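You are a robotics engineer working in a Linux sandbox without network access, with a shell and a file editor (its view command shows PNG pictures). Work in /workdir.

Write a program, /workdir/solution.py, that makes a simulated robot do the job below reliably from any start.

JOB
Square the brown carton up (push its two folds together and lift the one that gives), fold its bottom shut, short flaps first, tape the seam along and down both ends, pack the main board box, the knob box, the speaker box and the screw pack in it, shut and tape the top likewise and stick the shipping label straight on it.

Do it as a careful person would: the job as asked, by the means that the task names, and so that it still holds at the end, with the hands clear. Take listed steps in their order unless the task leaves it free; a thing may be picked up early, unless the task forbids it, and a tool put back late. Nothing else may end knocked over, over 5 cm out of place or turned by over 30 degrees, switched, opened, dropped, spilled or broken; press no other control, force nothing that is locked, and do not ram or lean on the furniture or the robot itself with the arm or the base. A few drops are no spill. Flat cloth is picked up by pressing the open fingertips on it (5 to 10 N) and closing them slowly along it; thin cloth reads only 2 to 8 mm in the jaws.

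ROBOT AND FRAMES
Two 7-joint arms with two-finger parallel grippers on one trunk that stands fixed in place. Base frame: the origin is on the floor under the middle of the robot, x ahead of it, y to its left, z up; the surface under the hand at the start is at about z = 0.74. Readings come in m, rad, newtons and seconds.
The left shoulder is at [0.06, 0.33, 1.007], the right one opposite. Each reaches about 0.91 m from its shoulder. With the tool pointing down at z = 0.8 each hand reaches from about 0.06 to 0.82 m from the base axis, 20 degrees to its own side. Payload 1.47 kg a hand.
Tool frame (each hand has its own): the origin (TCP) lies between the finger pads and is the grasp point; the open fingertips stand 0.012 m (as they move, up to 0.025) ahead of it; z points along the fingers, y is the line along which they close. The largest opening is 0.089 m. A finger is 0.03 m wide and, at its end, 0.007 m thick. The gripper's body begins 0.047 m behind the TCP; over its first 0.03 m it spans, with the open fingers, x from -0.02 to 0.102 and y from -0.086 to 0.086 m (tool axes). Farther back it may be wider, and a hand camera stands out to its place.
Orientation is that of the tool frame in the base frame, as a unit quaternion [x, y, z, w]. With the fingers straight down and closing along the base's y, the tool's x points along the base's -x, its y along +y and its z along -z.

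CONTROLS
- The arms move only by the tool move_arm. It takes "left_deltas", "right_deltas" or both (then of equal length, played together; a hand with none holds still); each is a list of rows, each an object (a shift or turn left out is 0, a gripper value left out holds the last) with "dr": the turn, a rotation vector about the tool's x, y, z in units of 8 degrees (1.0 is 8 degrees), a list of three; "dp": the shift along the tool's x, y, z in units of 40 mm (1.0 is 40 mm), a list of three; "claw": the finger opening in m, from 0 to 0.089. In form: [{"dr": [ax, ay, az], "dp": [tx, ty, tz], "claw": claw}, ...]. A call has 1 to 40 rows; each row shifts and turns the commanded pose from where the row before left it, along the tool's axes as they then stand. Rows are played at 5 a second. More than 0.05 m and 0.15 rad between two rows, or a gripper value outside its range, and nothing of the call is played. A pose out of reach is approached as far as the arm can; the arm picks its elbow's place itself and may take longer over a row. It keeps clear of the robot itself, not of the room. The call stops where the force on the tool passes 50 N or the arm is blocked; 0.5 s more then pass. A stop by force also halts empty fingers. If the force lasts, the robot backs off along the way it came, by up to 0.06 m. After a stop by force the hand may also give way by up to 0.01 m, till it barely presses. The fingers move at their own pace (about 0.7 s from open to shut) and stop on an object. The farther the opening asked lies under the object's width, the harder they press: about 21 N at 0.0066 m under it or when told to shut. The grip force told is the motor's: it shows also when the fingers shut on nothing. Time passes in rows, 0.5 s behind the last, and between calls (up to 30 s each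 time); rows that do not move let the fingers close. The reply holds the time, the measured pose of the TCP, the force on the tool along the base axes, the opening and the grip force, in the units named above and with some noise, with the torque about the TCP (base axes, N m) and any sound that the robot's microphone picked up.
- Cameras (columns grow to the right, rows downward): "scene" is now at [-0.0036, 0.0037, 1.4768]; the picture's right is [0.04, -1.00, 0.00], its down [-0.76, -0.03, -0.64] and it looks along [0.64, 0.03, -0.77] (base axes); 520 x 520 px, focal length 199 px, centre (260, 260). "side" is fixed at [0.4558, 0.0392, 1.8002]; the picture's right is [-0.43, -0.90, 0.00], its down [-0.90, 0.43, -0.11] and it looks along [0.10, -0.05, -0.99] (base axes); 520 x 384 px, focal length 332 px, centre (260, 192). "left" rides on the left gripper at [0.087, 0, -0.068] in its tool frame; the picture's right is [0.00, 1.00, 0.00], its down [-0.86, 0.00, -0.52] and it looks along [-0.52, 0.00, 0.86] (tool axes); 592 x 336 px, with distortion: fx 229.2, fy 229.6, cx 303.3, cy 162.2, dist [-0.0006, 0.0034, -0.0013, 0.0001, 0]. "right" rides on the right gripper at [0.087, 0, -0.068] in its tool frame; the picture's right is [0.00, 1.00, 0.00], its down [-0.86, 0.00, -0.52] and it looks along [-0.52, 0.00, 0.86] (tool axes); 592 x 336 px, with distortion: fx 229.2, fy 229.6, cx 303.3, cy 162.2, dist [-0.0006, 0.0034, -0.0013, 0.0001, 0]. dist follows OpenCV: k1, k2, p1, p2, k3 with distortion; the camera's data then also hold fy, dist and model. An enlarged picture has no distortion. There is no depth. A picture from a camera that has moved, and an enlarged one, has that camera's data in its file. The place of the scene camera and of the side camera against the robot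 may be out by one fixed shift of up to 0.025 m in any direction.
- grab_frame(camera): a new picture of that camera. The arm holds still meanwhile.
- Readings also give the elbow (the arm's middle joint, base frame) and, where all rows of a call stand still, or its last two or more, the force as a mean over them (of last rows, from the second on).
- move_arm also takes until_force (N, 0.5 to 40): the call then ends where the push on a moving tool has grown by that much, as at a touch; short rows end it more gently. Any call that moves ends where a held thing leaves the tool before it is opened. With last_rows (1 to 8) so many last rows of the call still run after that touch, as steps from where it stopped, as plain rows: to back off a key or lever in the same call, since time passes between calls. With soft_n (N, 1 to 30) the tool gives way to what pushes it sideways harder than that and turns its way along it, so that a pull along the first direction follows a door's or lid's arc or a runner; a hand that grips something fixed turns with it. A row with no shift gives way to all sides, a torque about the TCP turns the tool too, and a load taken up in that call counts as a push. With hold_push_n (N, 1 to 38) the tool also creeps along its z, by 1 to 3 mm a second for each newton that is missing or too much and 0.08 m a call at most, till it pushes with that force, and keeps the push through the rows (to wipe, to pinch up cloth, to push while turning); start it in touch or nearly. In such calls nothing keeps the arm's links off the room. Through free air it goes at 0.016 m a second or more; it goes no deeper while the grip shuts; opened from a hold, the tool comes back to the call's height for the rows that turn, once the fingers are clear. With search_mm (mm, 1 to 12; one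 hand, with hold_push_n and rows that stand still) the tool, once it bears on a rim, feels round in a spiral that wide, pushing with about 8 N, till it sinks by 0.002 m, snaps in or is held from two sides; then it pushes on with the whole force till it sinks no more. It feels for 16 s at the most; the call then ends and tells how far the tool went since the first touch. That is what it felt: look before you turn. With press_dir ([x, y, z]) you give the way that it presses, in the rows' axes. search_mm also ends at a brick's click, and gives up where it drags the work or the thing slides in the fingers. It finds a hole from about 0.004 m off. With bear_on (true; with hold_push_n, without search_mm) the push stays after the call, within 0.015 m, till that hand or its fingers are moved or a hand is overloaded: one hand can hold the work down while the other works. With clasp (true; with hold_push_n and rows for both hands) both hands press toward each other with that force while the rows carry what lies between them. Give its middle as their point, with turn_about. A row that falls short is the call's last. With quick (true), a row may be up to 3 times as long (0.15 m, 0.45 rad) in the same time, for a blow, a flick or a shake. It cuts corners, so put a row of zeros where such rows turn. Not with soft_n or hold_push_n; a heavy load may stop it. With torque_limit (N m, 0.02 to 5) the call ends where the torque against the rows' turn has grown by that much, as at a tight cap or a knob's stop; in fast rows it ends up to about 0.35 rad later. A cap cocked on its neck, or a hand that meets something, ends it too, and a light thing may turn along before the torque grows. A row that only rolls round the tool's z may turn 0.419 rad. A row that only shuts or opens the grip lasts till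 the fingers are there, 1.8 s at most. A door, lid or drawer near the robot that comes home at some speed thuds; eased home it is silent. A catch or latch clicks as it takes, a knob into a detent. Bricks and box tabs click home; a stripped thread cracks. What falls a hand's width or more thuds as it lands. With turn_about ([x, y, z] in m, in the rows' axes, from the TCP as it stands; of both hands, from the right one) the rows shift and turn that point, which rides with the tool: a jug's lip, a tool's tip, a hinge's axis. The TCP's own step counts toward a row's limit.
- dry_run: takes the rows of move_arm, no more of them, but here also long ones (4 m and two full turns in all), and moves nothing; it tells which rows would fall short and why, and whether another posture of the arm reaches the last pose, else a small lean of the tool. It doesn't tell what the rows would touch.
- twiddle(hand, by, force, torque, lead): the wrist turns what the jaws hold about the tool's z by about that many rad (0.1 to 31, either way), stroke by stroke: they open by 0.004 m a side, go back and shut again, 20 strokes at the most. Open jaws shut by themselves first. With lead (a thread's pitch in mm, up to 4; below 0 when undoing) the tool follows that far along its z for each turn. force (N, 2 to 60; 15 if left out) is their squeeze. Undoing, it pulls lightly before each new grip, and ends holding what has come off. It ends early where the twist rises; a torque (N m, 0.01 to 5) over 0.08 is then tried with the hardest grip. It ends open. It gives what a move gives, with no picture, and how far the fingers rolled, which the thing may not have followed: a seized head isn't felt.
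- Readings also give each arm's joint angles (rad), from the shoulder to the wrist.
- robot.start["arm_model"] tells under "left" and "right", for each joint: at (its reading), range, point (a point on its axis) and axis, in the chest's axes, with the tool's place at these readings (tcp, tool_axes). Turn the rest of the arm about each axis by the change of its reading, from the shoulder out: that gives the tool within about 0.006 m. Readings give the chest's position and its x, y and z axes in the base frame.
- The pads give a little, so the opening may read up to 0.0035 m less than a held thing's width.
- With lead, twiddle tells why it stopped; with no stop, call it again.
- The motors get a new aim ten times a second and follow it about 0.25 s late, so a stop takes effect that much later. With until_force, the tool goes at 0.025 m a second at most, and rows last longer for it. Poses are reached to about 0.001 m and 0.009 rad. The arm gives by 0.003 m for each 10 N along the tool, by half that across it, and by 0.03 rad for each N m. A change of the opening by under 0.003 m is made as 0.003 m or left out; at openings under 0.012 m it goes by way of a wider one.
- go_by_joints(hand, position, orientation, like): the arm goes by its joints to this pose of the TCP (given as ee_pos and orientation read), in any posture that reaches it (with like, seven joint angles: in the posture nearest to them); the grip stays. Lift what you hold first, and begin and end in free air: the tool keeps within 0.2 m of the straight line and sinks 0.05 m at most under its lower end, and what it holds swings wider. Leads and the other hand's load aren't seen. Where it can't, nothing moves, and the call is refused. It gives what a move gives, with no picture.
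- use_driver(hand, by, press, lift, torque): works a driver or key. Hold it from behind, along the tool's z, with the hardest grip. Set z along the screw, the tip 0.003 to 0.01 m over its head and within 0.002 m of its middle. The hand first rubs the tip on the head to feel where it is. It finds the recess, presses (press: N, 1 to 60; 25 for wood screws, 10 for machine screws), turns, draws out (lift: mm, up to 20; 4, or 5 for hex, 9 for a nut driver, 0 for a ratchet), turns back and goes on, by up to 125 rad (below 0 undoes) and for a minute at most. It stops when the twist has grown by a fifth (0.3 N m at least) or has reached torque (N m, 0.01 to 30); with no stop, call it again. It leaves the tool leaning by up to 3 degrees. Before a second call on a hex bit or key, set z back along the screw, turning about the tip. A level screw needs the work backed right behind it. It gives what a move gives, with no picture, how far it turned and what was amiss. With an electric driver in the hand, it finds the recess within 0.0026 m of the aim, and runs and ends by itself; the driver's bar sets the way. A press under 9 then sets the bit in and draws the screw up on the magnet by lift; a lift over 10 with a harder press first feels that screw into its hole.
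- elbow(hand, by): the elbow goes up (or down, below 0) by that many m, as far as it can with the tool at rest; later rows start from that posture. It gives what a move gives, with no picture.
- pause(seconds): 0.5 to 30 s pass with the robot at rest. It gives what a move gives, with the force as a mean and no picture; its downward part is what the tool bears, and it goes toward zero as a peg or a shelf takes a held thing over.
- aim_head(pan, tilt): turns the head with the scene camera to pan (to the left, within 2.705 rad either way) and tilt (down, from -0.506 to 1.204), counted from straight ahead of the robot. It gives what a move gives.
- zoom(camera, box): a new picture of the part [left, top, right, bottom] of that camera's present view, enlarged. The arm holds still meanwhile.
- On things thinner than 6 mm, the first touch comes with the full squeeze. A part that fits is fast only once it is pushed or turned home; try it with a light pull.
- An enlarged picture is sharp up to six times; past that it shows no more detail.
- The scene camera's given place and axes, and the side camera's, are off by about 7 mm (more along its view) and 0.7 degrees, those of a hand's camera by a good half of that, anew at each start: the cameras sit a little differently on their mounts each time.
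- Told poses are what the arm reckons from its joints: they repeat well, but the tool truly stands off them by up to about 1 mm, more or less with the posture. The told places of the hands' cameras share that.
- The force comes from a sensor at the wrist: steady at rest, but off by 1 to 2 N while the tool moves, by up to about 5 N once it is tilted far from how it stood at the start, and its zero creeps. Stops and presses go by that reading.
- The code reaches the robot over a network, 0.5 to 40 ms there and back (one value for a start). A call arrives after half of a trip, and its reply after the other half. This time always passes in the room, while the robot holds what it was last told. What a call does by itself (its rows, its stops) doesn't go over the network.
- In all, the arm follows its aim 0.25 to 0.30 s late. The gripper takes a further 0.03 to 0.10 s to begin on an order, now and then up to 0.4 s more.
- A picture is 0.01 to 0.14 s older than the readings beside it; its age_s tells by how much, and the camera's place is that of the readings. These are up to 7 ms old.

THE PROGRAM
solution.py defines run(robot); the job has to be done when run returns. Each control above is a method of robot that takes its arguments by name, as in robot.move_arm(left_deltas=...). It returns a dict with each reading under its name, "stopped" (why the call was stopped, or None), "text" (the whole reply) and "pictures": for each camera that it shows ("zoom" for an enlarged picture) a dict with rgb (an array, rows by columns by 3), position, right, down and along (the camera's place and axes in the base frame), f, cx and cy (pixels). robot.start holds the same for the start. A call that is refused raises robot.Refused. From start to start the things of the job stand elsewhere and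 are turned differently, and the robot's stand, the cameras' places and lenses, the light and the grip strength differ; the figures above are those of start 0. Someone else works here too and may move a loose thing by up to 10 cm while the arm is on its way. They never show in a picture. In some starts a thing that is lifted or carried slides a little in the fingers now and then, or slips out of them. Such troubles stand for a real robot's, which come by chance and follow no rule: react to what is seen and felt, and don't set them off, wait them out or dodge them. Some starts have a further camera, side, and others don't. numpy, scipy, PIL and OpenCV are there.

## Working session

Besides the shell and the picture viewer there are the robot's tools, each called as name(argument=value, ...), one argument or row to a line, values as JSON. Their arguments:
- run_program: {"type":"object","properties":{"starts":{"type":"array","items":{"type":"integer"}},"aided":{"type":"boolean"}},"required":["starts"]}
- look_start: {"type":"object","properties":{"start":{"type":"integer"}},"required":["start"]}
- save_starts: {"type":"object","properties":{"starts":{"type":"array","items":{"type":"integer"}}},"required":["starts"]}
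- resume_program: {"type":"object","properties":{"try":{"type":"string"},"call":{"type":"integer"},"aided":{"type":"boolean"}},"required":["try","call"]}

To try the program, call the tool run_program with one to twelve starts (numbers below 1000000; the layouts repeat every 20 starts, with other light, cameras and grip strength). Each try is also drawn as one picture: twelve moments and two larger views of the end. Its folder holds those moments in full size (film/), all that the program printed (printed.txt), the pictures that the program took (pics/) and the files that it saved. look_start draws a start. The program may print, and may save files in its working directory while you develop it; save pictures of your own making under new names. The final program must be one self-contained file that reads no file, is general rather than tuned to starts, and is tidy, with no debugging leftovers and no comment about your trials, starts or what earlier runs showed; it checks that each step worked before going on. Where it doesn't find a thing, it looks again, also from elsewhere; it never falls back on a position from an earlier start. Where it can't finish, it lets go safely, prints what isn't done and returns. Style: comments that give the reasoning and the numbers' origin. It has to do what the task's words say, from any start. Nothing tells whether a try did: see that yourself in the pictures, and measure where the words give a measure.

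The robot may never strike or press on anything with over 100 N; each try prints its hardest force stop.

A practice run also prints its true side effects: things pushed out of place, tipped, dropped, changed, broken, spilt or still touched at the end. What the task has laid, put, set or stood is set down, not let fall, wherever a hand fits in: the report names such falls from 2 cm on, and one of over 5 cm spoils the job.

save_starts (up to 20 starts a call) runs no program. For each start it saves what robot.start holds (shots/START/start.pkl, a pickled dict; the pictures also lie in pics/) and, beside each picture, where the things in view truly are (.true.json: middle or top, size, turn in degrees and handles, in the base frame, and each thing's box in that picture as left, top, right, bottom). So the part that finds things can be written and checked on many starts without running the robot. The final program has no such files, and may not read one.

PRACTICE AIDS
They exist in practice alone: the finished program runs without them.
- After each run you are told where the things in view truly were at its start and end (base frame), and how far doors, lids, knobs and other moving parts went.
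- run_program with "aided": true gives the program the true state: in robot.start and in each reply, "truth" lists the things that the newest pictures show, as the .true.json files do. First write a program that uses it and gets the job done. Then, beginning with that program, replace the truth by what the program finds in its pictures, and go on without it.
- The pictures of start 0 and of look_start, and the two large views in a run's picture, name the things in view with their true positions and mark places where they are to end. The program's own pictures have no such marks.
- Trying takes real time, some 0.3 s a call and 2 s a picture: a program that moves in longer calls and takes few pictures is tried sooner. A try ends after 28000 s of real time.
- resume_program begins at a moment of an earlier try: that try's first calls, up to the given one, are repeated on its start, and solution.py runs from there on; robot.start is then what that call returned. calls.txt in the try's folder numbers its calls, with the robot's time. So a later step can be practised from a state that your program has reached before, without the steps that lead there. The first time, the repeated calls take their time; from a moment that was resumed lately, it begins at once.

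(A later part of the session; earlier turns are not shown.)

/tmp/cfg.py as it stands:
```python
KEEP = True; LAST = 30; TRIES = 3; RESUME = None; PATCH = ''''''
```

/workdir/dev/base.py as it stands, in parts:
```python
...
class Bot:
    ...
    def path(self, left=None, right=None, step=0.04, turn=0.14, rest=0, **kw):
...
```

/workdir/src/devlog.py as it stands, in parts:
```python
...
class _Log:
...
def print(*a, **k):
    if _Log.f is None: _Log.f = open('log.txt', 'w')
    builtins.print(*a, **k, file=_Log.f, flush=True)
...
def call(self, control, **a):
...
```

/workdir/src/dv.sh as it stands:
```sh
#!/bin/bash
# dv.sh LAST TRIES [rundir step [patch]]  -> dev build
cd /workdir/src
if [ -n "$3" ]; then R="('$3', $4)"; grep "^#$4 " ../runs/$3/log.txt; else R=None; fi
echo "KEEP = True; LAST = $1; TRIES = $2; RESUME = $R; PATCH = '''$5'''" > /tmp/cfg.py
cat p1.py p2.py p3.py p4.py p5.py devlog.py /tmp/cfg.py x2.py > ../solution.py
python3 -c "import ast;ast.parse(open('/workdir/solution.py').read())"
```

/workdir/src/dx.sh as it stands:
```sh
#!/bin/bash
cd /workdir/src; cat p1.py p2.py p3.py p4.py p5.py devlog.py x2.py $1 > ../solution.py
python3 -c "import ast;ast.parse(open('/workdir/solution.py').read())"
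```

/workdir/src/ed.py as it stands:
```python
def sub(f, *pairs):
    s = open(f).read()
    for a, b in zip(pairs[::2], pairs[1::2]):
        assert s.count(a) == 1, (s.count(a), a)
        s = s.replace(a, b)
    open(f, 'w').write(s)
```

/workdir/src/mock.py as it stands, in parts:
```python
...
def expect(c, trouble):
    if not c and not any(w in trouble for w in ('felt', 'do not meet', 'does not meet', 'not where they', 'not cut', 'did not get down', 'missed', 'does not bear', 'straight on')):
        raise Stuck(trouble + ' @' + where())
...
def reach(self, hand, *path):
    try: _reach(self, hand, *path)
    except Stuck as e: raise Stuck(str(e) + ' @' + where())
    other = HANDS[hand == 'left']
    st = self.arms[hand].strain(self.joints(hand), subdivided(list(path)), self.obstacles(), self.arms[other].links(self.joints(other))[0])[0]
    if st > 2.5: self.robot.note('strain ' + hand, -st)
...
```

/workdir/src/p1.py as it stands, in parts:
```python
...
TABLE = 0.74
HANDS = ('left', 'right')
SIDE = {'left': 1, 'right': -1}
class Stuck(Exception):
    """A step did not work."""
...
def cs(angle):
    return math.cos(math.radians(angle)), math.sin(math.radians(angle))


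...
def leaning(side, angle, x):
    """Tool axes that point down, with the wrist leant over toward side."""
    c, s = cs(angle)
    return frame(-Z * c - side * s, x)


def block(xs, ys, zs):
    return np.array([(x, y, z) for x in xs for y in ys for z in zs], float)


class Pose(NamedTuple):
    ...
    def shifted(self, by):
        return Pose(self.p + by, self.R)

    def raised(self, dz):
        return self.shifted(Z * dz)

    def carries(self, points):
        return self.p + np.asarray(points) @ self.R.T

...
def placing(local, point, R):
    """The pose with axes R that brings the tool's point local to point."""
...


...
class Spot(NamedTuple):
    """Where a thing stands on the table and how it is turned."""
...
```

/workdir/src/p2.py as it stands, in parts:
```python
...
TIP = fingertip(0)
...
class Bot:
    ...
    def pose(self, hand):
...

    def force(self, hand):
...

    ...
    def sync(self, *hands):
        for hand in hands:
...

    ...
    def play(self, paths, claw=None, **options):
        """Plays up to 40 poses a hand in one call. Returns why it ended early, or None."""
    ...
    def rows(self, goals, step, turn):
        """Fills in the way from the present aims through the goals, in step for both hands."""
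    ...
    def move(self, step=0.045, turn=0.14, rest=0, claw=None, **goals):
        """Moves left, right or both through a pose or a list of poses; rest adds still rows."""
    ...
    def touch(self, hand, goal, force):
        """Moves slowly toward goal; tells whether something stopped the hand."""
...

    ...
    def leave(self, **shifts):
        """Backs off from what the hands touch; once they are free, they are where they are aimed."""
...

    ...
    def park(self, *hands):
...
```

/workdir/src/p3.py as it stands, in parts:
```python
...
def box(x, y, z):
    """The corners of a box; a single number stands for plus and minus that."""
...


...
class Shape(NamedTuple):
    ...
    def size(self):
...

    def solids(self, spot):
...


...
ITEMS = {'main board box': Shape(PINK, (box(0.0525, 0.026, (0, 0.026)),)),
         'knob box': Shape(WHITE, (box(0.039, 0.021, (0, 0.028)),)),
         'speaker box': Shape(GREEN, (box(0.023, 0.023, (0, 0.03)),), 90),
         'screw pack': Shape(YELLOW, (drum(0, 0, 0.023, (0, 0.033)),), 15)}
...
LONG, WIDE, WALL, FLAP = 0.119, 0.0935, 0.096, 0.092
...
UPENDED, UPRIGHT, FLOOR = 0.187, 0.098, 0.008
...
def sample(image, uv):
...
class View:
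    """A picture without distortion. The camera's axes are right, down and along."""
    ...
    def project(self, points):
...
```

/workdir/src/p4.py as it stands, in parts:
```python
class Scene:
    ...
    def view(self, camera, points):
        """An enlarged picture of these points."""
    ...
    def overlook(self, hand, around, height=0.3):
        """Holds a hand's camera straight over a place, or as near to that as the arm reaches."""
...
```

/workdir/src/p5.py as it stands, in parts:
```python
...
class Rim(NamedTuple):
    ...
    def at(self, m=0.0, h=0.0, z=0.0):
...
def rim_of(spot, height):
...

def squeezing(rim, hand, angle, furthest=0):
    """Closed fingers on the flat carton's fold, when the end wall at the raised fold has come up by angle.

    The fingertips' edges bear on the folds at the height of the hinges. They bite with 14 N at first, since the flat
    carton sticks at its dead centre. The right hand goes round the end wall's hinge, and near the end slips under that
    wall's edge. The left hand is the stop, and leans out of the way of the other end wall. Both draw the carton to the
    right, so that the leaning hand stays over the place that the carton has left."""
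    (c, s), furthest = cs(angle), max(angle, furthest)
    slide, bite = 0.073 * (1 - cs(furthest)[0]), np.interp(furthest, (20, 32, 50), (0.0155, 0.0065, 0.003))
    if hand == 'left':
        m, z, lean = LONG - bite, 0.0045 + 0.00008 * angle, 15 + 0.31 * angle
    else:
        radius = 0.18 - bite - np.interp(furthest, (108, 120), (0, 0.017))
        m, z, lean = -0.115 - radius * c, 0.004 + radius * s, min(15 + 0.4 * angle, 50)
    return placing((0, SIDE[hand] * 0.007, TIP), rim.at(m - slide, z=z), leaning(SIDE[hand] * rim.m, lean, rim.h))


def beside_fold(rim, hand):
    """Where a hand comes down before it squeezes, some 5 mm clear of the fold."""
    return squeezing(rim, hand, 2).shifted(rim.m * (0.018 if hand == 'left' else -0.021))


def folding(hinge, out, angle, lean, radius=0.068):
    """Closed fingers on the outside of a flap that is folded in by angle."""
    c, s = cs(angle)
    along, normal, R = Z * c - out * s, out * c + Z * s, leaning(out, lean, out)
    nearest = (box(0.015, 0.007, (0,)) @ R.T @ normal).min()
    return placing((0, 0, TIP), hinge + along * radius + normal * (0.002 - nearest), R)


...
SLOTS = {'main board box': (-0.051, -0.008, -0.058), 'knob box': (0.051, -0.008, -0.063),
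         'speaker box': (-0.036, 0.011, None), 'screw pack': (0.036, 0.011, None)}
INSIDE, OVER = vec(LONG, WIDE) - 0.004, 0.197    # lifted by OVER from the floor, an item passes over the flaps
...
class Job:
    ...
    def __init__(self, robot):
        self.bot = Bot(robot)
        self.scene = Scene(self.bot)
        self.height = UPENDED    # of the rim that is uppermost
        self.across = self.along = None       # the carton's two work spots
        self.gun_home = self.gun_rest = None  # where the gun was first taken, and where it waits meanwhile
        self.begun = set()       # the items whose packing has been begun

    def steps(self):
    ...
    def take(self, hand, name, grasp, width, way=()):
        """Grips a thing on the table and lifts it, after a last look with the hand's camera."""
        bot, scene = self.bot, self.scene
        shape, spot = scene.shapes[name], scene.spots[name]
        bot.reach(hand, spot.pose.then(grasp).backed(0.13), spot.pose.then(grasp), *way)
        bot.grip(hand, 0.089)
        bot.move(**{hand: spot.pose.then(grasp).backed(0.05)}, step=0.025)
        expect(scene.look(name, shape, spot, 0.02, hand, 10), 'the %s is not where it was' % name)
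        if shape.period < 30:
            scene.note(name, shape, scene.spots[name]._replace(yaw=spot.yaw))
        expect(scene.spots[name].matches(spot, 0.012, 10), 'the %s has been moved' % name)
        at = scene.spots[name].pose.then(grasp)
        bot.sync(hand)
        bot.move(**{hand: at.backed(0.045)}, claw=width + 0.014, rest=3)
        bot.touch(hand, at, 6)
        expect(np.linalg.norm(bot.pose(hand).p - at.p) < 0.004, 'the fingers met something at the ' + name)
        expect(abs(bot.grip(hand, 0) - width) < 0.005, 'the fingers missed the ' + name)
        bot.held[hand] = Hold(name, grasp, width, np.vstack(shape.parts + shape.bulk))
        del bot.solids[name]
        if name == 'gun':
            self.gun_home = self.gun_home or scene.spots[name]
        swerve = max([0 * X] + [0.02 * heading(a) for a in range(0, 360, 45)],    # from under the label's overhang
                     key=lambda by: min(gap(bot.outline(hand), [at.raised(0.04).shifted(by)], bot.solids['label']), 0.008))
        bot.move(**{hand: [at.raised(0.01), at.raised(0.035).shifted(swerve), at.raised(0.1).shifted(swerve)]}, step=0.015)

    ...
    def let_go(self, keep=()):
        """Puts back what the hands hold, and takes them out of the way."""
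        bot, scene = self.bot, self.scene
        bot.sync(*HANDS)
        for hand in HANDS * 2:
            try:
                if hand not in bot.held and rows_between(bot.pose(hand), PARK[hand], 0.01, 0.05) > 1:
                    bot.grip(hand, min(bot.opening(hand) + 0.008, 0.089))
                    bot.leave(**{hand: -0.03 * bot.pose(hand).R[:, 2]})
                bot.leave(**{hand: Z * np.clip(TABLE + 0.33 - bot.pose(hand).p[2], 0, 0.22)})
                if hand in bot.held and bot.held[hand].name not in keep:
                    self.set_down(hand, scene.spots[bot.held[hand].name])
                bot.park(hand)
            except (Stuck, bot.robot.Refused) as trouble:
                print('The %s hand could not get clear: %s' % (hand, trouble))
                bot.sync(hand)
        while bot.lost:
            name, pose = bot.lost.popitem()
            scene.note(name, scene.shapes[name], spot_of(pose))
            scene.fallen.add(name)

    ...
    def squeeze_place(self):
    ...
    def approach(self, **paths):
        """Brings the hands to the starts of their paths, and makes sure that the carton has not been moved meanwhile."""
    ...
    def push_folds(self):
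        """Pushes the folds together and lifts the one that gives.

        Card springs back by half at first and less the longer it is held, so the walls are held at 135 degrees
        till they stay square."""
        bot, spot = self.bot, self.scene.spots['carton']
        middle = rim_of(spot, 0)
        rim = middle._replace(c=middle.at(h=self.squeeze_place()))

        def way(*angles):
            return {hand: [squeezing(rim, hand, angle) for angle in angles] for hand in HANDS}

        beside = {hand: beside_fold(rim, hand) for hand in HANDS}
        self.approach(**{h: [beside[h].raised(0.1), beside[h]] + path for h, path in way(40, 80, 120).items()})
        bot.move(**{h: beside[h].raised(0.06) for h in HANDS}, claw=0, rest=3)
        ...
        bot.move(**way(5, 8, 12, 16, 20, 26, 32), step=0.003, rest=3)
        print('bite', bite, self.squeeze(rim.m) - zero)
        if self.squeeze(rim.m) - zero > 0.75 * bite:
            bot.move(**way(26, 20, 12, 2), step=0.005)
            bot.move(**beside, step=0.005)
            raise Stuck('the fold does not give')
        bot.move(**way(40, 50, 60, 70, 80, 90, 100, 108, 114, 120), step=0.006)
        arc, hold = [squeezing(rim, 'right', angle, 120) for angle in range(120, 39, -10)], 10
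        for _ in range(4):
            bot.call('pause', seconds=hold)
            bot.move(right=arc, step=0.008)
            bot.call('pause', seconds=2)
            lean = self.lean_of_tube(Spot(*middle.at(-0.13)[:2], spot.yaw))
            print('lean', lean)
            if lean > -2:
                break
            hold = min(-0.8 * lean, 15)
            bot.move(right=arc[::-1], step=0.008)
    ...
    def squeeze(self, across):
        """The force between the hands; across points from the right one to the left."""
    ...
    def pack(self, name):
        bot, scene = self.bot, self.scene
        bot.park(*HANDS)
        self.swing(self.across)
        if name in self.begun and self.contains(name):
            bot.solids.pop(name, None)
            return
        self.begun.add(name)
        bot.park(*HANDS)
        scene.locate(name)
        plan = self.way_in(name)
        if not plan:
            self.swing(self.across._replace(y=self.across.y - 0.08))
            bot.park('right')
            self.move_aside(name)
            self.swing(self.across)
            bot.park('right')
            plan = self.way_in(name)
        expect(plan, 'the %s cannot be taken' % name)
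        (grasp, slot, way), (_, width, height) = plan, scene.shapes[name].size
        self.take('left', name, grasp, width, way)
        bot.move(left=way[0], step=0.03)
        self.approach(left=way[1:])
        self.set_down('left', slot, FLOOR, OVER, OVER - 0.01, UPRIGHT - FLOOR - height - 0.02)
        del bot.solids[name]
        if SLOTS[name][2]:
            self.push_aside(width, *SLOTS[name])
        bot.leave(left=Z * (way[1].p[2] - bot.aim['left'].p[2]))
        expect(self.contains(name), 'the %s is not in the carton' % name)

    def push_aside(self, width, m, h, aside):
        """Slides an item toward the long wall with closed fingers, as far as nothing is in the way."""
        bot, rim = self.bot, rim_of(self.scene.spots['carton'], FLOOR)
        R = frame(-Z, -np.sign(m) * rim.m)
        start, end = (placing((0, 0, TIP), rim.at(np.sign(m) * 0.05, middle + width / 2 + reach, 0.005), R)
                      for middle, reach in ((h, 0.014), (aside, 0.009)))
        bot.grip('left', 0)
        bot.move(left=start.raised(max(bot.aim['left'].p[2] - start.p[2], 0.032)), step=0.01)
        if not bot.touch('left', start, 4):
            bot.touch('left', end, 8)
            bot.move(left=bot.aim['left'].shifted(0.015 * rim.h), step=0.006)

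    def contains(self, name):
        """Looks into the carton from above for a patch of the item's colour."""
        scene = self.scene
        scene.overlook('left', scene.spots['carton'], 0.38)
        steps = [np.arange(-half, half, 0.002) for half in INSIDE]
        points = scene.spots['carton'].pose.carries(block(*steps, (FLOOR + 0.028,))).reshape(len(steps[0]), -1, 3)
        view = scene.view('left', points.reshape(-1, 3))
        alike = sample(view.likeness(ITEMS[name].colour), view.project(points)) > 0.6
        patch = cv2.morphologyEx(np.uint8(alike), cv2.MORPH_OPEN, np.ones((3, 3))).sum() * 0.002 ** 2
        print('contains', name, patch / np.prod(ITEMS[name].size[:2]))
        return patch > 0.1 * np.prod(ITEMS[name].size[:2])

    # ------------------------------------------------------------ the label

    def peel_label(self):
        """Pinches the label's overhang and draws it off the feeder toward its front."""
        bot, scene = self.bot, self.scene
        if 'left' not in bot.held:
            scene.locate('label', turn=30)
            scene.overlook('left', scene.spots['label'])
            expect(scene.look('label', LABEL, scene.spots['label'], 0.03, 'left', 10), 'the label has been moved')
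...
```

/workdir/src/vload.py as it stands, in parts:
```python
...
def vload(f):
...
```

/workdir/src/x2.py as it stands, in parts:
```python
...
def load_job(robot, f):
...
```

View /tmp/m.png

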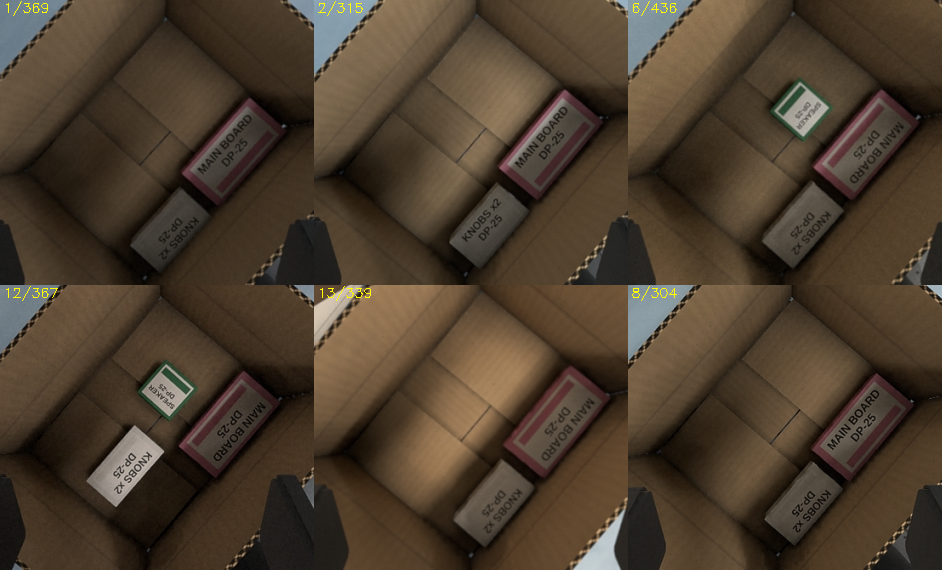

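```bash
cd /workdir/src; cat > v10.py <<'E'
from vload import *
import re
for f in 'p1 p2 p3 p4 p5'.split(): exec(open(f+'.py').read())
for s,n in ((1,369),(2,315),(5,352),(6,365),(6,436),(12,367),(13,339),(8,304)):
    d=vload('/workdir/runs/045_start%d/v%03d.pkl'%(s,n)); view=View(d['pic']); T={t['name']:t for t in d['truth']}
    c=T['brown carton inside']['top']; spot=Spot(c[0],c[1],90)
    steps = [np.arange(-half, half, 0.002) for half in INSIDE]
    points = spot.pose.carries(block(*steps, (FLOOR + 0.028,))).reshape(len(steps[0]), -1, 3)
    col=sample(view.colours, view.project(points))[...,:2]
    far=np.linalg.norm(cv2.blur(col,(3,3))-np.median(col,(0,1)),axis=2)
    print(s,n,np.median(col,(0,1)).round(2),[round(float(cv2.morphologyEx(np.uint8(far>t),cv2.MORPH_OPEN,np.ones((5,5))).sum()*.04),1) for t in (.15,.2,.25,.3)])
print([round(np.prod(s.size[:2])*1e4,1) for s in ITEMS.values()])
E
python3 v10.py; cd ../runs; grep -A1 "push_aside" 045_start12/replies.txt | cut -c1-210 | tail -14 | grep -v '^--'
```

```text
1 369 [0.5  0.09] [125.5, 103.3, 93.5, 79.2]
2 315 [0.45 0.1 ] [132.4, 118.3, 88.6, 49.9]
5 352 [0.53 0.11] [144.2, 118.3, 93.6, 51.5]
6 365 [0.49 0.11] [150.3, 120.9, 76.5, 44.3]
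6 436 [0.49 0.11] [178.6, 149.9, 99.8, 67.6]
12 367 [0.57 0.08] [198.9, 158.9, 126.6, 90.2]
13 339 [0.58 0.1 ] [159.8, 138.6, 115.2, 65.5]
8 304 [0.54 0.11] [153.8, 130.8, 108.5, 63.0]
[np.float64(54.6), np.float64(32.8), np.float64(21.2), np.float64(21.2)]
    left aim [0.5031, -0.1833, 0.8093] ee_po=[0.5034, -0.1831, 0.8084] conta=[-0.8, -0.4, -0.2] torqu=[0.04, -0.12, -0.01] gripp=0.0 joint=[0.648, 0.934, 0.351, 1.15, -0.312, 1.105, 2.581] g=16.8
304 t=611.6 pack/push_aside/touch {'until_force': 4} 
    left aim [0.5031, -0.1833, 0.7773] ee_po=[0.5032, -0.1825, 0.7761] conta=[-0.5, 0.3, 0.3] torqu=[-0.06, -0.09, 0.0] gripp=0.0 joint=[0.654, 0.976, 0.335, 1.168, -0.319, 1.044, 2.587] g=16.0
305 t=614.9 pack/push_aside/touch {'until_force': 8} 
    left aim [0.4481, -0.1838, 0.7773] ee_po=[0.4489, -0.1833, 0.7759] conta=[-0.4, -0.2, 0.5] torqu=[0.01, -0.07, -0.01] gripp=0.0 joint=[0.653, 0.85, 0.372, 1.41, -0.344, 0.942, 2.688] g=17.1
306 t=616.1 <lambda>/pack/push_aside/move {} 
    left aim [0.4631, -0.1837, 0.7773] ee_po=[0.4639, -0.1833, 0.7759] conta=[-0.9, -0.1, 0.1] torqu=[0.0, -0.14, -0.01] gripp=0.0 joint=[0.651, 0.883, 0.365, 1.347, -0.339, 0.969, 2.662] g=16.3
333 t=666.7 <lambda>/pack/push_aside/grip {} 
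    left aim [0.4627, -0.0831, 0.8064] ee_po=[0.4627, -0.0831, 0.8062] conta=[-1.0, -0.5, 0.2] mean =[-0.89, -0.44, 0.15] torqu=[0.06, -0.15, 0.0] gripp=0.0 joint=[0.065, 0.784, 0.901, 1.735, -0.724, 0.99, -0.3
334 t=668.0 <lambda>/pack/push_aside/move {} 
    left aim [0.4971, -0.084, 0.8093] ee_po=[0.4963, -0.0834, 0.8083] conta=[-0.3, 0.1, 0.2] torqu=[-0.02, -0.07, -0.01] gripp=0.0 joint=[0.098, 0.84, 0.867, 1.604, -0.719, 1.049, -0.377] g=17.1
335 t=669.9 pack/push_aside/touch {'until_force': 4} stopped in row 7 (left hand): the force on the tool changed by as much as was asked; the commanded pose now lies on the row's line, as far along as the tool 
    left aim [0.4971, -0.084, 0.7773] ee_po=[0.4966, -0.0844, 0.7915] conta=[-1.0, -0.2, 1.1] torqu=[0.02, -0.1, 0.0] gripp=0.0 joint=[0.112, 0.866, 0.843, 1.606, -0.735, 1.018, -0.372] g=17.1
```

```bash
cd /workdir/runs; f() { awk -v a=$2 -v b=$3 '/^[0-9]/{n=$1} n>=a && n<=b' $1/replies.txt | sed -E 's/ (torqu|joint)=\[[^]]*\]//g; s/ conta=\[[^]]*\] mean =/ m=/; s/ g=.*//; s/ gripp=[0-9.]*//; s/ aim / /; s/ee_po//; s/run\///' | cut -c1-150; }; echo 14; grep -E "look.*carton" 045_start14/log.txt | cut -c1-150 | head -7 | tail -4; f 045_start14 72 78; echo 1; grep -E "look.*carton" 045_start1/log.txt | cut -c1-120 | sed -n 4,7p; f 045_start1 77 78;  f 045_start1 104 106
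```

```text
14
  look 39 carton scene [ 0.536 -0.222 95.434] 1.00 err -0.6 0.2 -0.6 ([0.537, -0.222, 0.742], -84.0, 0) bbf=0.0 bw=178.0 fbf=0.0
  look 62 carton scene [ 0.536 -0.222 95.453] 1.00 err -0.6 0.2 -0.5 ([0.537, -0.222, 0.742], -84.0, 0) bbf=0.0 bw=178.0 fbf=0.0
  look 83 carton scene NONE 0.29  ([0.549, -0.294, 0.742], -81.0, 0) bbf=0.4 btf=0.3 bw=178.0 fbf=0.0 ftf=0.0 lbf=0.0 ltf=0.0 lw=2.0
  look 94 carton scene [ 0.548 -0.295 98.516] 0.96 err -1.0 -0.6 -0.5 ([0.549, -0.294, 0.742], -81.0, 0) bbf=0.4 btf=0.3 bw=178.0 fbf=0.0
73 t=116.0 square_up/push_folds/move {} 
    left [0.5236, -0.0877, 0.8262] =[0.5239, -0.0876, 0.8261] m=[0.29, -0.33, -0.5]
    right [0.5662, -0.5342, 0.8312] =[0.5668, -0.5344, 0.8316] m=[0.33, -0.59, -0.16]
74 t=119.7 square_up/push_folds/touch {'until_force': 4} 
    left [0.5236, -0.0877, 0.7642] =[0.5244, -0.0878, 0.7647] conta=[-0.1, -0.2, 0.0]
75 t=123.5 square_up/push_folds/touch {'until_force': 4} 
    right [0.5662, -0.5342, 0.7692] =[0.5664, -0.5353, 0.7704] conta=[0.2, -0.7, 0.3]
76 t=124.8 square_up/push_folds/move {} 
    left [0.5236, -0.0877, 0.7662] =[0.5242, -0.088, 0.7668] m=[0.04, -0.13, -0.1]
    right [0.5662, -0.5342, 0.7712] =[0.5659, -0.5353, 0.7719] m=[0.07, -0.6, 0.2]
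77 t=128.0 square_up/push_folds/move {} 
    left [0.5253, -0.1056, 0.7662] =[0.527, -0.1057, 0.7704] m=[-1.22, 5.62, 5.7]
    right [0.5642, -0.5133, 0.7712] =[0.5645, -0.5172, 0.7727] m=[0.8, -7.42, -0.14]
78 t=135.2 square_up/push_folds/move {} 
    left [0.5252, -0.1044, 0.7661] =[0.5266, -0.1068, 0.7705] m=[0.54, -0.81, 3.84]
    right [0.564, -0.5113, 0.8542] =[0.5642, -0.5129, 0.8544] m=[0.14, -0.68, 0.43]
1
  look 39 carton scene [ 0.567 -0.121 90.193] 1.00 err 1.4 0.1 0.2 ([0.566, -0.121, 0.742], -90.0, 0) bbf=0.0 bw=178.0 r
  look 62 carton scene [ 0.567 -0.121 90.205] 1.00 err 1.4 0.1 0.2 ([0.566, -0.121, 0.742], -90.0, 0) bbf=0.0 bw=178.0 r
  look 91 carton scene [ 0.567 -0.12  90.242] 1.00 err 1.3 0.1 0.2 ([0.566, -0.12, 0.742], -90.0, 0) bbf=0.0 bw=178.0 rb
  look 112 carton scene [ 0.568 -0.268 90.414] 0.86 err 0.9 -1.9 0.4 ([0.567, -0.266, 0.742], -90.0, 0) fbf=0.1 ftf=0.0 
77 t=124.5 square_up/push_folds/move {} 
    left [0.5669, -0.0041, 0.7662] =[0.5693, 0.0055, 0.7669] m=[-0.28, 12.16, 1.25]
    right [0.5684, -0.4136, 0.7712] =[0.5683, -0.4258, 0.7731] m=[0.35, -12.37, -0.94]
78 t=131.7 square_up/push_folds/move {} 
    left [0.5669, -0.0029, 0.7661] =[0.569, 0.0058, 0.7651] m=[0.14, 10.56, -1.72]
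    right [0.5684, -0.4116, 0.8542] =[0.5686, -0.4223, 0.8574] m=[0.46, -10.04, 0.99]
104 t=177.1 square_up/push_folds/touch {'until_force': 4} 
    right [0.5686, -0.4337, 0.7692] =[0.5691, -0.4347, 0.7699] conta=[0.4, 0.2, -0.5]
105 t=178.4 square_up/push_folds/move {} 
    left [0.5667, 0.0149, 0.7662] =[0.5661, 0.014, 0.7669] m=[0.17, 0.07, 0.15]
    right [0.5686, -0.4337, 0.7712] =[0.5687, -0.4347, 0.7719] m=[0.31, 0.2, -0.51]
106 t=181.6 square_up/push_folds/move {} 
    left [0.5668, -0.0031, 0.7662] =[0.5693, 0.0061, 0.7667] m=[-0.23, 12.76, 1.28]
    right [0.5686, -0.4127, 0.7712] =[0.5684, -0.4251, 0.7728] m=[0.42, -12.46, -0.96]
```

```bash
cd /workdir/src; python3 - <<'E'
from ed import sub
sub('v10.py', "far=np.linalg.norm(cv2.blur(col,(3,3))-np.median(col,(0,1)),axis=2)", "dd=cv2.blur(col,(3,3))-np.median(col,(0,1)); far=np.maximum(-dd[...,0],abs(dd[...,1]))")
E
python3 v10.py | head -8
cat > t2.py <<'E'

def run(robot):
    _Log.keep = False
    n = 14 if abs(robot.start['left_ee_pos'][0] - START14) < 1e-3 else 1
    job = load_job(robot, '/workdir/runs/045_start%d/job02.pkl' % n); bot, scene = job.bot, job.scene; bot.last = robot.start; bot.sync(*HANDS)
    def T():
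        scene.view('scene', scene.spots['carton'].pose.p + box(.3, .3, (0,))); t = _Log.truth
        return t['brown carton'], 180 - t['brown carton back wall']['now']
    first = True
    for ll, rl, rz in ((5, -5, .003), (10, -5, .003), (15, -5, .003), (10, 5, .003), (10, 15, .003), (5, 5, .003), (0, -5, .003), (10, -12, .004), (20, -5, .003)):
        c, _ = T(); rim = rim_of(Spot(*c['centre'][:2], c['yaw'] + 180), 0)
        def L(bite, z): return placing((0, 0.007, TIP), rim.at(LONG - bite, z=z), leaning(rim.m, ll, rim.h))
        def R(bite, a): 
            r = 0.18 - bite; cc, s = cs(a)
            return placing((0, -0.007, TIP), rim.at(-0.115 - r * cc, z=rz + r * (s - cs(2)[1])), leaning(-rim.m, rl, rim.h))
        if first:
            bot.reach('left', L(-.004, .1), L(-.004, .005)); bot.reach('right', R(-.009, 2).raised(.1), R(-.009, 2)); first = False
        bot.move(left=L(-.004, .016), right=R(-.009, 2).raised(.01), step=.02, claw=0, rest=2); bot.sync(*HANDS)
        bot.touch('left', L(-.004, -.008), 3); z = bot.pose('left').carries((0, .007, TIP))[2] - TABLE; f = bot.force('left')[2]
        z += f * .0003 + .0003
        bot.move(left=L(-.004, z), right=R(-.009, 2), rest=3); zero = job.squeeze(rim.m); o = []
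        for a in (2, 6, 12, 20):
            bot.move(left=L(.012, z), right=R(.009, a), step=.003, rest=3)
            o.append('%d: %.1fN up %.1f wall %.1f' % (a, job.squeeze(rim.m) - zero, bot.force('left')[2], T()[1]))
        print('RES', ll, rl, 'z %.4f f %.1f' % (z, f), ' | '.join(o))
        bot.move(left=L(.012, z), right=R(.009, 2), step=.005); bot.move(left=L(-.004, z), right=R(-.009, 2), step=.005)
E
grep "^#2" ../runs/045_start1/log.txt ../runs/045_start14/log.txt; sed -i 's/    n = 14 if .*/    n = NN/' t2.py; sed 's/NN/1/' t2.py > /tmp/t.py; ./dx.sh /tmp/t.py
```

```text
1 369 [0.5  0.09] [94.7, 91.9, 87.5, 66.7]
2 315 [0.45 0.1 ] [97.2, 94.0, 69.9, 28.7]
5 352 [0.53 0.11] [97.6, 91.9, 74.9, 36.4]
6 365 [0.49 0.11] [100.9, 87.8, 50.4, 19.1]
6 436 [0.49 0.11] [127.8, 115.0, 73.7, 48.4]
12 367 [0.57 0.08] [119.8, 114.9, 103.6, 79.3]
13 339 [0.58 0.1 ] [98.7, 95.4, 81.3, 35.4]
8 304 [0.54 0.11] [94.4, 90.9, 78.8, 37.7]
../runs/045_start1/log.txt:#2 square the carton up: call 61 t=97 cpu=36
../runs/045_start14/log.txt:#2 square the carton up: call 61 t=100 cpu=38
```

resume_program(
  try="045_start1",
  call=61,
  aided=true,
)

```text
start 1: the program ran to its end; ended at 270 s after 128 calls; force stops 0; side effects: none; picture: runs/046_start1/film.png
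truly, at the start (base frame, m): brown carton middle [0.566, -0.121, 0.742], turned -90.0 degrees; main board box middle [0.506, 0.11, 0.753], turned 9.0 degrees; brown carton inside top [0.524, -0.121, 0.833], turned -90.0 degrees; knob box middle [0.499, 0.247, 0.754], turned 131.0 degrees; speaker box middle [0.591, 0.06, 0.755], turned -120.0 degrees; screw pack middle [0.595, 0.273, 0.756], turned -153.0 degrees; shipping label middle [0.725, 0.14, 0.815], turned -62.0 degrees; brown carton left bottom flap middle [0.476, -0.096, 0.749], turned to 0.0 degrees (shut 90.0, open 0.0); brown carton front bottom flap middle [0.472, -0.121, 0.742], turned to 0.0 degrees (shut 90.0, open 0.0); brown carton back bottom flap middle [0.473, -0.301, 0.752], turned to 0.0 degrees (shut 90.0, open 0.0); brown carton left wall middle [0.566, -0.096, 0.749], turned to 2.0 degrees (shut 90.0, open 0.0); brown carton back wall middle [0.567, -0.301, 0.752], turned to 178.0 degrees (shut 90.0, open 0.0); brown carton left top flap middle [0.656, -0.095, 0.749], turned to 0.0 degrees (shut 90.0, open 0.0); brown carton front top flap middle [0.66, -0.121, 0.742], turned to 0.0 degrees (shut 90.0, open 0.0); label feeder middle [0.748, 0.152, 0.777], turned -62.0 degrees; brown carton back top flap middle [0.661, -0.3, 0.752], turned to 0.0 degrees (shut 90.0, open 0.0)
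truly, at the end (base frame, m): brown carton middle [0.567, -0.082, 0.742], turned -90.0 degrees; main board box middle [0.506, 0.11, 0.753], turned 9.0 degrees; brown carton inside top [0.525, -0.082, 0.833], turned -90.0 degrees; knob box middle [0.499, 0.247, 0.754], turned 131.0 degrees; speaker box middle [0.58, 0.18, 0.755], turned -90.0 degrees; screw pack middle [0.595, 0.273, 0.756], turned -153.0 degrees; shipping label middle [0.725, 0.14, 0.815], turned -62.0 degrees; brown carton left wall middle [0.567, -0.057, 0.749], turned to 2.2 degrees (shut 90.0, open 0.0); brown carton right wall middle [0.569, -0.287, 0.745], turned to 2.2 degrees (shut 90.0, open 0.0); brown carton back wall middle [0.569, -0.262, 0.753], turned to 177.8 degrees (shut 90.0, open 0.0); brown carton right bottom flap middle [0.479, -0.288, 0.745], turned to -0.0 degrees (shut 90.0, open 0.0); brown carton left top flap middle [0.657, -0.056, 0.749], turned to 0.0 degrees (shut 90.0, open 0.0); brown carton left bottom flap middle [0.477, -0.058, 0.749], turned to 0.0 degrees (shut 90.0, open 0.0); brown carton right top flap middle [0.659, -0.286, 0.745], turned to -0.0 degrees (shut 90.0, open 0.0); brown carton back bottom flap middle [0.475, -0.263, 0.753], turned to 0.0 degrees (shut 90.0, open 0.0); brown carton front top flap middle [0.661, -0.081, 0.742], turned to 0.0 degrees (shut 90.0, open 0.0)
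truly, parts that move: brown carton left bottom flap turns from 90 (shut) to 0 (open) degrees: 0 at the start, 0 to 0 on the way, 0 at the end; brown carton front bottom flap turns from 90 (shut) to 0 (open) degrees: 0 at the start, 0 to 0 on the way, 0 at the end; brown carton back bottom flap turns from 90 (shut) to 0 (open) degrees: 0 at the start, 0 to 0 on the way, 0 at the end; brown carton left wall turns from 90 (shut) to 0 (open) degrees: 2 at the start, 2 to 20.1 on the way, 2.2 at the end; brown carton back wall turns from 90 (shut) to 0 (open) degrees: 178 at the start, 159.9 to 178 on the way, 177.8 at the end; brown carton left top flap turns from 90 (shut) to 0 (open) degrees: 0 at the start, 0 to 0 on the way, 0 at the end; brown carton front top flap turns from 90 (shut) to 0 (open) degrees: 0 at the start, 0 to 0 on the way, 0 at the end; brown carton back top flap turns from 90 (shut) to 0 (open) degrees: 0 at the start, 0 to 0 on the way, 0 at the end
```

```bash
cd /workdir; grep -E "RES|Error" runs/046_start1/log.txt | cut -c1-170
```

```text
RES 5 -5 z 0.0015 f 0.3 2: 14.4N up 3.6 wall 2.0 | 6: 15.1N up 3.7 wall 2.0 | 12: 15.9N up 3.6 wall 2.0 | 20: 15.2N up 4.4 wall 19.7
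RES 10 -5 z 0.0024 f 0.3 2: 13.4N up 3.9 wall 2.2 | 6: 13.1N up 4.0 wall 6.1 | 12: 13.4N up 4.0 wall 11.9 | 20: 13.5N up 3.9 wall 19.9
RES 15 -5 z 0.0031 f 0.3 2: 14.4N up 3.9 wall 2.1 | 6: 13.8N up 4.0 wall 6.0 | 12: 13.9N up 4.0 wall 11.8 | 20: 14.2N up 3.9 wall 20.0
RES 10 5 z 0.0026 f 0.7 2: 12.7N up 3.5 wall 2.2 | 6: 12.8N up 3.5 wall 6.1 | 12: 12.8N up 3.4 wall 11.9 | 20: 13.0N up 3.3 wall 19.8
RES 10 15 z 0.0026 f 1.1 2: 11.4N up 2.6 wall 2.6 | 6: 11.5N up 2.5 wall 6.4 | 12: 11.4N up 2.5 wall 12.2 | 20: 11.7N up 2.7 wall 20.1
RES 5 5 z 0.0015 f 0.3 2: 13.1N up 4.2 wall 2.4 | 6: 13.2N up 4.1 wall 6.2 | 12: 13.0N up 4.1 wall 11.9 | 20: 13.7N up 4.4 wall 19.6
RES 0 -5 z 0.0004 f 0.2 2: 15.3N up 3.9 wall 2.1 | 6: 15.6N up 4.3 wall 6.0 | 12: 15.6N up 5.2 wall 12.0 | 20: 16.3N up 6.8 wall 19.9
RES 10 -12 z 0.0024 f 0.5 2: 14.7N up 4.0 wall 2.2 | 6: 15.0N up 4.2 wall 6.0 | 12: 14.8N up 4.1 wall 12.0 | 20: 15.0N up 4.0 wall 20.0
RES 20 -5 z 0.0045 f 0.4 2: 13.3N up 3.5 wall 2.1 | 6: 13.9N up 3.9 wall 6.0 | 12: 13.9N up 3.6 wall 12.0 | 20: 13.9N up 3.5 wall 19.9
```

```bash
cd /workdir/src
cat > /tmp/e2.py <<'E'
import sys; sys.path.insert(0, '.')
from ed import sub
s = open('p5.py').read()
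def between(a, b, new):
    global s
    assert s.count(a) == 1, (s.count(a), a)
    i = s.index(a); j = s.index(b, i + 1) if b else len(s)
    s = s[:i] + new + s[j:]
between('def squeezing(', 'def folding(', '''def squeezing(rim, hand, angle, furthest=0):
    """Closed fingers on the flat carton's fold, when the end wall at the raised fold has come up by angle.

    The carton jams at its dead centre unless the fingers bear on the walls that do not turn: the left hand, which is the
    stop, on the lower one, and the right hand, leaning inward, on the upper one. Up to 32 degrees they squeeze with
    about 13 N. Then the right hand slips under its end wall and goes round that wall's hinge, and the left hand leans out
    of the way of the other end wall. Both draw the carton to the right, over the place that it has left."""
    def by_angle(*values):
        return np.interp(angle, (32, 50, 88, 120), values)

    (c, s), slide = cs(angle), 0.073 * (1 - cs(max(angle, furthest))[0])
    if hand == 'left':
        m, z, lean = by_angle(0.107, 0.116, 0.116, 0.116), by_angle(0.0028, 0.006, 0.0105, 0.014), by_angle(12, 22, 38, 52)
    else:
        radius, lean = by_angle(0.171, 0.16, 0.16, 0.16), by_angle(-5, 35, 50, 50)
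        m, z = -0.115 - radius * c, by_angle(-0.003, 0.002, 0.002, 0.002) + radius * s
    return placing((0, SIDE[hand] * 0.007, TIP), rim.at(m - slide, z=z), leaning(SIDE[hand] * rim.m, lean, rim.h))


def beside_fold(rim, hand):
    """Where a hand comes down before it squeezes, some 5 mm clear of the fold."""
    return squeezing(rim, hand, 2).shifted(rim.m * (0.016 if hand == 'left' else -0.019))


''')
between('''        bot, spot = self.bot, self.scene.spots['carton']
        middle = rim_of''', '''        for _ in range(4):
            bot.call('pause', seconds=hold)''', '''        bot, spot, sunk = self.bot, self.scene.spots['carton'], {}
        middle = rim_of(spot, 0)
        rim = middle._replace(c=middle.at(h=self.squeeze_place()))

        def way(*angles):
            return {h: [squeezing(rim, h, angle).raised(sunk.get(h, 0)) for angle in angles] for h in HANDS}

        beside = {hand: beside_fold(rim, hand) for hand in HANDS}
        self.approach(**{h: [beside[h].raised(0.1), beside[h]] + path for h, path in way(32, 50, 88, 120).items()})
        bot.move(**{h: beside[h].raised(0.04) for h in HANDS}, claw=0, rest=3)
        for hand in HANDS:    # the folds are only 7 mm thick, so the table's height is felt
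            bot.touch(hand, beside[hand].raised(-0.01), 4)
            sunk[hand] = bot.pose(hand).p[2] - beside[hand].p[2] + (0.0004 if hand == 'left' else 0.002)
            print('sunk', hand, sunk[hand])
            expect(sunk[hand] < 0.0035, 'a finger did not get down beside the fold')
        bot.move(**{h: beside[h].raised(sunk[h]) for h in HANDS}, rest=3)
        zero = self.squeeze(rim.m)
        bot.move(**way(2), step=0.002, rest=3)
        bite = self.squeeze(rim.m) - zero
        bot.move(**way(5, 8, 12, 16, 20, 26, 32), step=0.003, rest=3)
        print('bite', bite, self.squeeze(rim.m) - zero)
        if not 6 < self.squeeze(rim.m) - zero < bite + 4:    # a carton that tilts in one piece presses back harder
            bot.move(**way(26, 20, 12, 2), step=0.005)
            bot.move(**beside, step=0.005)
            raise Stuck('the fold does not give')
        bot.move(**way(38, 44, *range(50, 121, 10)), step=0.006, turn=0.06)
        arc, hold = [squeezing(rim, 'right', angle, 120) for angle in range(120, 49, -10)], 10
''')
between('    def contains(self, name):', '    # ------------------------------------------------------------ the label', '''    def contains(self, name):
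        """Looks into the carton from above: do the things on its floor cover as much as with this item?"""
        scene, areas = self.scene, [np.prod(ITEMS[n].size[:2]) for n in list(SLOTS)[:list(SLOTS).index(name) + 1]]
        scene.overlook('left', scene.spots['carton'], 0.38)
        steps = [np.arange(-half, half, 0.002) for half in INSIDE]
        points = scene.spots['carton'].pose.carries(block(*steps, (FLOOR + 0.028,))).reshape(len(steps[0]), -1, 3)
        view = scene.view('left', points.reshape(-1, 3))
        colours = cv2.blur(sample(view.colours, view.project(points)), (3, 3))
        red, green, _ = (colours - np.median(colours, (0, 1))).transpose(2, 0, 1)    # card in the shade is only redder
        covered = cv2.morphologyEx(np.uint8(np.maximum(-red, abs(green)) > 0.2), cv2.MORPH_OPEN, np.ones((5, 5)))
        print('contains', name, covered.sum() * 0.04, sum(areas) * 1e4)
        return covered.sum() * 0.002 ** 2 > sum(areas) - 0.4 * areas[-1]

''')
open('p5.py', 'w').write(s)
sub('p5.py', '''        if name in self.begun and self.contains(name):
            bot.solids.pop(name, None)
            return
        self.begun.add(name)
        bot.park(*HANDS)
''', '''        if name in self.packed or name in scene.fallen and self.contains(name):
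            bot.solids.pop(name, None)
            return
        bot.park(*HANDS)
''', '''        del bot.solids[name]
        if SLOTS[name][2]:''', '''        self.packed.add(name)
        del bot.solids[name]
        if SLOTS[name][2]:''',
'''        expect(self.contains(name), 'the %s is not in the carton' % name)
''', '''        self.contains(name)
''',
"        self.begun = set()       # the items whose packing has been begun\n", "        self.packed = set()\n",
"rim.at(np.sign(m) * 0.05, middle", "rim.at(np.sign(m) * 0.046, middle",
"        if not bot.touch('left', start, 4):\n", "        if not (bot.touch('left', start, 4) and bot.touch('left', start, 7)):\n",
'''                    bot.leave(**{hand: -0.03 * bot.pose(hand).R[:, 2]})
                bot.leave(**{hand: Z * np.clip(TABLE + 0.33 - bot.pose(hand).p[2], 0, 0.22)})
''', '''                    bot.leave(**{hand: -0.03 * bot.pose(hand).R[:, 2]})
                above = bot.pose(hand).raised(np.clip(TABLE + 0.3 - bot.pose(hand).p[2], 0, 0.22))
                bot.play(bot.rows({hand: [above]}, 0.03, 0.1))    # as far as the arm reaches
                bot.sync(hand)
''')
E
python3 /tmp/e2.py; ./dv.sh 4 1 045_start14 2; cd ../runs; for s in 1 2 5 6 8 12 13; do grep -E "in hand|held.*gun|^taped" 045_start$s/log.txt | sed -E 's/array//g; s/ +/ /g; s/([0-9]\.[0-9]{2})[0-9]+/\1/g' | tr '\n' ';' | cut -c1-330; echo; done
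```

```text
#2 square the carton up: call 61 t=100 cpu=38
 held 201 gun [-0.4 18.3 28.2] tilt 0 0 yaw -0; held 202 gun [-1.9 17.4 27.9] tilt 90 90 yaw 0; held 203 gun [-1.5 17.6 27.7] tilt 90 90 yaw -0; held 204 gun [-1.3 17.3 27.8] tilt 90 90 yaw -0; held 205 gun [-1.3 17.3 27.8] tilt 90 90 yaw -0; held 206 gun [-1.3 17.3 27.8] tilt 90 90 yaw -0;in hand (([-0.2, 0.7, 1.6]), ([-0. , 1.

 held 171 gun [-0.1 17.2 29.8] tilt 0 0 yaw -0; held 172 gun [-0.2 17.1 29.6] tilt 90 90 yaw -0; held 173 gun [-0.1 17.3 29.3] tilt 90 90 yaw -0; held 174 gun [-0. 17.2 30.2] tilt 90 90 yaw -1; held 175 gun [-0. 17.2 30.2] tilt 90 90 yaw 0; held 176 gun [-0. 17.2 30.2] tilt 90 90 yaw 0;in hand (([1.2, 0.9, 1.2]), ([ 0.6, -0.8, 0

 held 86 gun [-0.2 18. 29.6] tilt 0 0 yaw 1; held 87 gun [ 0.3 17.9 29.1] tilt 1 0 yaw 0; held 88 gun [ 0.2 17.5 29.4] tilt 0 0 yaw 0; held 89 gun [ 0.1 17.2 29. ] tilt 0 0 yaw 0; held 204 gun [ 0.9 17.2 29.4] tilt 1 0 yaw 0; held 205 gun [ 0.5 17. 28.8] tilt 90 90 yaw -0; held 206 gun [-0. 17.3 29. ] tilt 90 90 yaw -0; held 207

 held 86 gun [ 0.1 17.6 29.8] tilt 0 0 yaw -0; held 87 gun [ 0.1 17.3 29.7] tilt 0 0 yaw -0; held 88 gun [ 0.5 17.6 29.1] tilt 0 0 yaw -0; held 89 gun [ 0.2 17.6 29.2] tilt 0 0 yaw -0; held 216 gun [ 0.2 17.5 29.8] tilt 0 0 yaw -0; held 217 gun [-0. 17.5 30.4] tilt 90 90 yaw -0; held 218 gun [ 0.8 17.1 30.2] tilt 90 90 yaw -0; h

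 held 157 gun [ 1.3 17.9 29.9] tilt 0 1 yaw -0; held 158 gun [ 0.5 17.1 28.8] tilt 90 90 yaw -0; held 159 gun [ 0.5 18.1 29.1] tilt 90 90 yaw -0; held 160 gun [ 0.5 16.8 29.5] tilt 90 90 yaw -0; held 161 gun [ 0.4 16.8 29.4] tilt 90 90 yaw -1; held 162 gun [ 0.4 16.8 29.4] tilt 90 90 yaw -1;in hand (([ 2.9, -0.3, 1.3]), ([-0.1, 

 held 157 gun [ 1.7 17.2 29.3] tilt 0 0 yaw -0; held 158 gun [ 3.1 16.6 30.4] tilt 90 90 yaw 0; held 159 gun [ 3.3 16.6 30.5] tilt 90 90 yaw 0; held 160 gun [ 3.3 17.5 30.9] tilt 90 90 yaw 0; held 161 gun [ 3.3 17.5 30.9] tilt 90 90 yaw 0; held 162 gun [ 3.3 17.5 30.9] tilt 90 90 yaw 0;in hand (([1.9, 0.4, 3.1]), ([-0. , 0.5, -0

 held 191 gun [ 0.4 17.7 28.4] tilt 1 1 yaw -0; held 192 gun [ 1. 16.9 27.9] tilt 90 91 yaw -0; held 193 gun [ 0.9 17.1 28.6] tilt 89 89 yaw 1; held 194 gun [ 1. 16.7 28.8] tilt 90 90 yaw 1; held 195 gun [ 1. 16.7 28.8] tilt 90 90 yaw 1; held 196 gun [ 1. 16.7 28.8] tilt 90 90 yaw 1;in hand (([ 2.6, -0.9, -1.2]), ([ 0.2, -1.7, -
```

resume_program(
  try="045_start14",
  call=61,
  aided=true,
)

```text
start 14: the program ran to its end; ended at 196 s after 42 calls; force stops 0; side effects: none; picture: runs/047_start14/film.png
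truly, at the start (base frame, m): brown carton middle [0.537, -0.222, 0.742], turned -84.0 degrees; main board box middle [0.588, 0.084, 0.753], turned 103.0 degrees; brown carton inside top [0.495, -0.226, 0.833], turned -84.0 degrees; knob box middle [0.786, 0.145, 0.754], turned 144.0 degrees; speaker box middle [0.553, 0.203, 0.755], turned 44.0 degrees; screw pack middle [0.639, -0.029, 0.756], turned -130.0 degrees; shipping label middle [0.753, -0.007, 0.815], turned -110.0 degrees; brown carton left bottom flap middle [0.445, -0.206, 0.749], turned to 0.0 degrees (shut 90.0, open 0.0); brown carton front bottom flap middle [0.444, -0.232, 0.742], turned to 0.0 degrees (shut 90.0, open 0.0); brown carton left wall middle [0.534, -0.197, 0.749], turned to 2.0 degrees (shut 90.0, open 0.0); brown carton back bottom flap middle [0.462, -0.411, 0.752], turned to 0.0 degrees (shut 90.0, open 0.0); brown carton left top flap middle [0.624, -0.188, 0.749], turned to 0.0 degrees (shut 90.0, open 0.0); brown carton back wall middle [0.555, -0.401, 0.752], turned to 178.0 degrees (shut 90.0, open 0.0); brown carton front top flap middle [0.63, -0.212, 0.742], turned to 0.0 degrees (shut 90.0, open 0.0); brown carton back top flap middle [0.649, -0.391, 0.752], turned to 0.0 degrees (shut 90.0, open 0.0)
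truly, at the end (base frame, m): brown carton middle [0.398, -0.135, 0.874], turned -90.0 degrees; main board box middle [0.588, 0.084, 0.753], turned 103.0 degrees; brown carton inside top [0.489, -0.134, 0.919], turned -90.0 degrees; knob box middle [0.786, 0.145, 0.754], turned 144.0 degrees; speaker box middle [0.553, 0.203, 0.755], turned 44.0 degrees; screw pack middle [0.461, 0.2, 0.756], turned -151.0 degrees; shipping label middle [0.753, -0.007, 0.815], turned -110.0 degrees; brown carton right bottom flap middle [0.488, -0.252, 0.967], turned to -0.0 degrees (shut 90.0, open 0.0); brown carton left bottom flap middle [0.487, -0.018, 0.967], turned to 0.0 degrees (shut 90.0, open 0.0); brown carton right wall middle [0.49, -0.252, 0.877], turned to 89.2 degrees (shut 90.0, open 0.0); brown carton left wall middle [0.489, -0.018, 0.877], turned to 89.2 degrees (shut 90.0, open 0.0); brown carton back bottom flap middle [0.579, -0.136, 0.973], turned to 0.0 degrees (shut 90.0, open 0.0); brown carton right top flap middle [0.492, -0.252, 0.787], turned to 0.1 degrees (shut 90.0, open 0.0); brown carton left top flap middle [0.491, -0.018, 0.787], turned to -0.4 degrees (shut 90.0, open 0.0); brown carton front bottom flap middle [0.396, -0.135, 0.968], turned to 0.0 degrees (shut 90.0, open 0.0); brown carton back wall middle [0.581, -0.136, 0.879], turned to 90.8 degrees (shut 90.0, open 0.0)
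truly, parts that move: brown carton left bottom flap turns from 90 (shut) to 0 (open) degrees: 0 at the start, 0 to 0 on the way, 0 at the end; brown carton front bottom flap turns from 90 (shut) to 0 (open) degrees: 0 at the start, 0 to 0 on the way, 0 at the end; brown carton left wall turns from 90 (shut) to 0 (open) degrees: 2 at the start, 2 to 135 on the way, 89.2 at the end; brown carton back bottom flap turns from 90 (shut) to 0 (open) degrees: 0 at the start, 0 to 0 on the way, 0 at the end; brown carton left top flap turns from 90 (shut) to 0 (open) degrees: 0 at the start, -0.4 to 0 on the way, -0.4 at the end; brown carton back wall turns from 90 (shut) to 0 (open) degrees: 178 at the start, 45 to 178 on the way, 90.8 at the end; brown carton front top flap turns from 90 (shut) to 0 (open) degrees: 0 at the start, 0 to 0.5 on the way, 0.5 at the end; brown carton back top flap turns from 90 (shut) to 0 (open) degrees: 0 at the start, 0 to 0 on the way, 0 at the end
```

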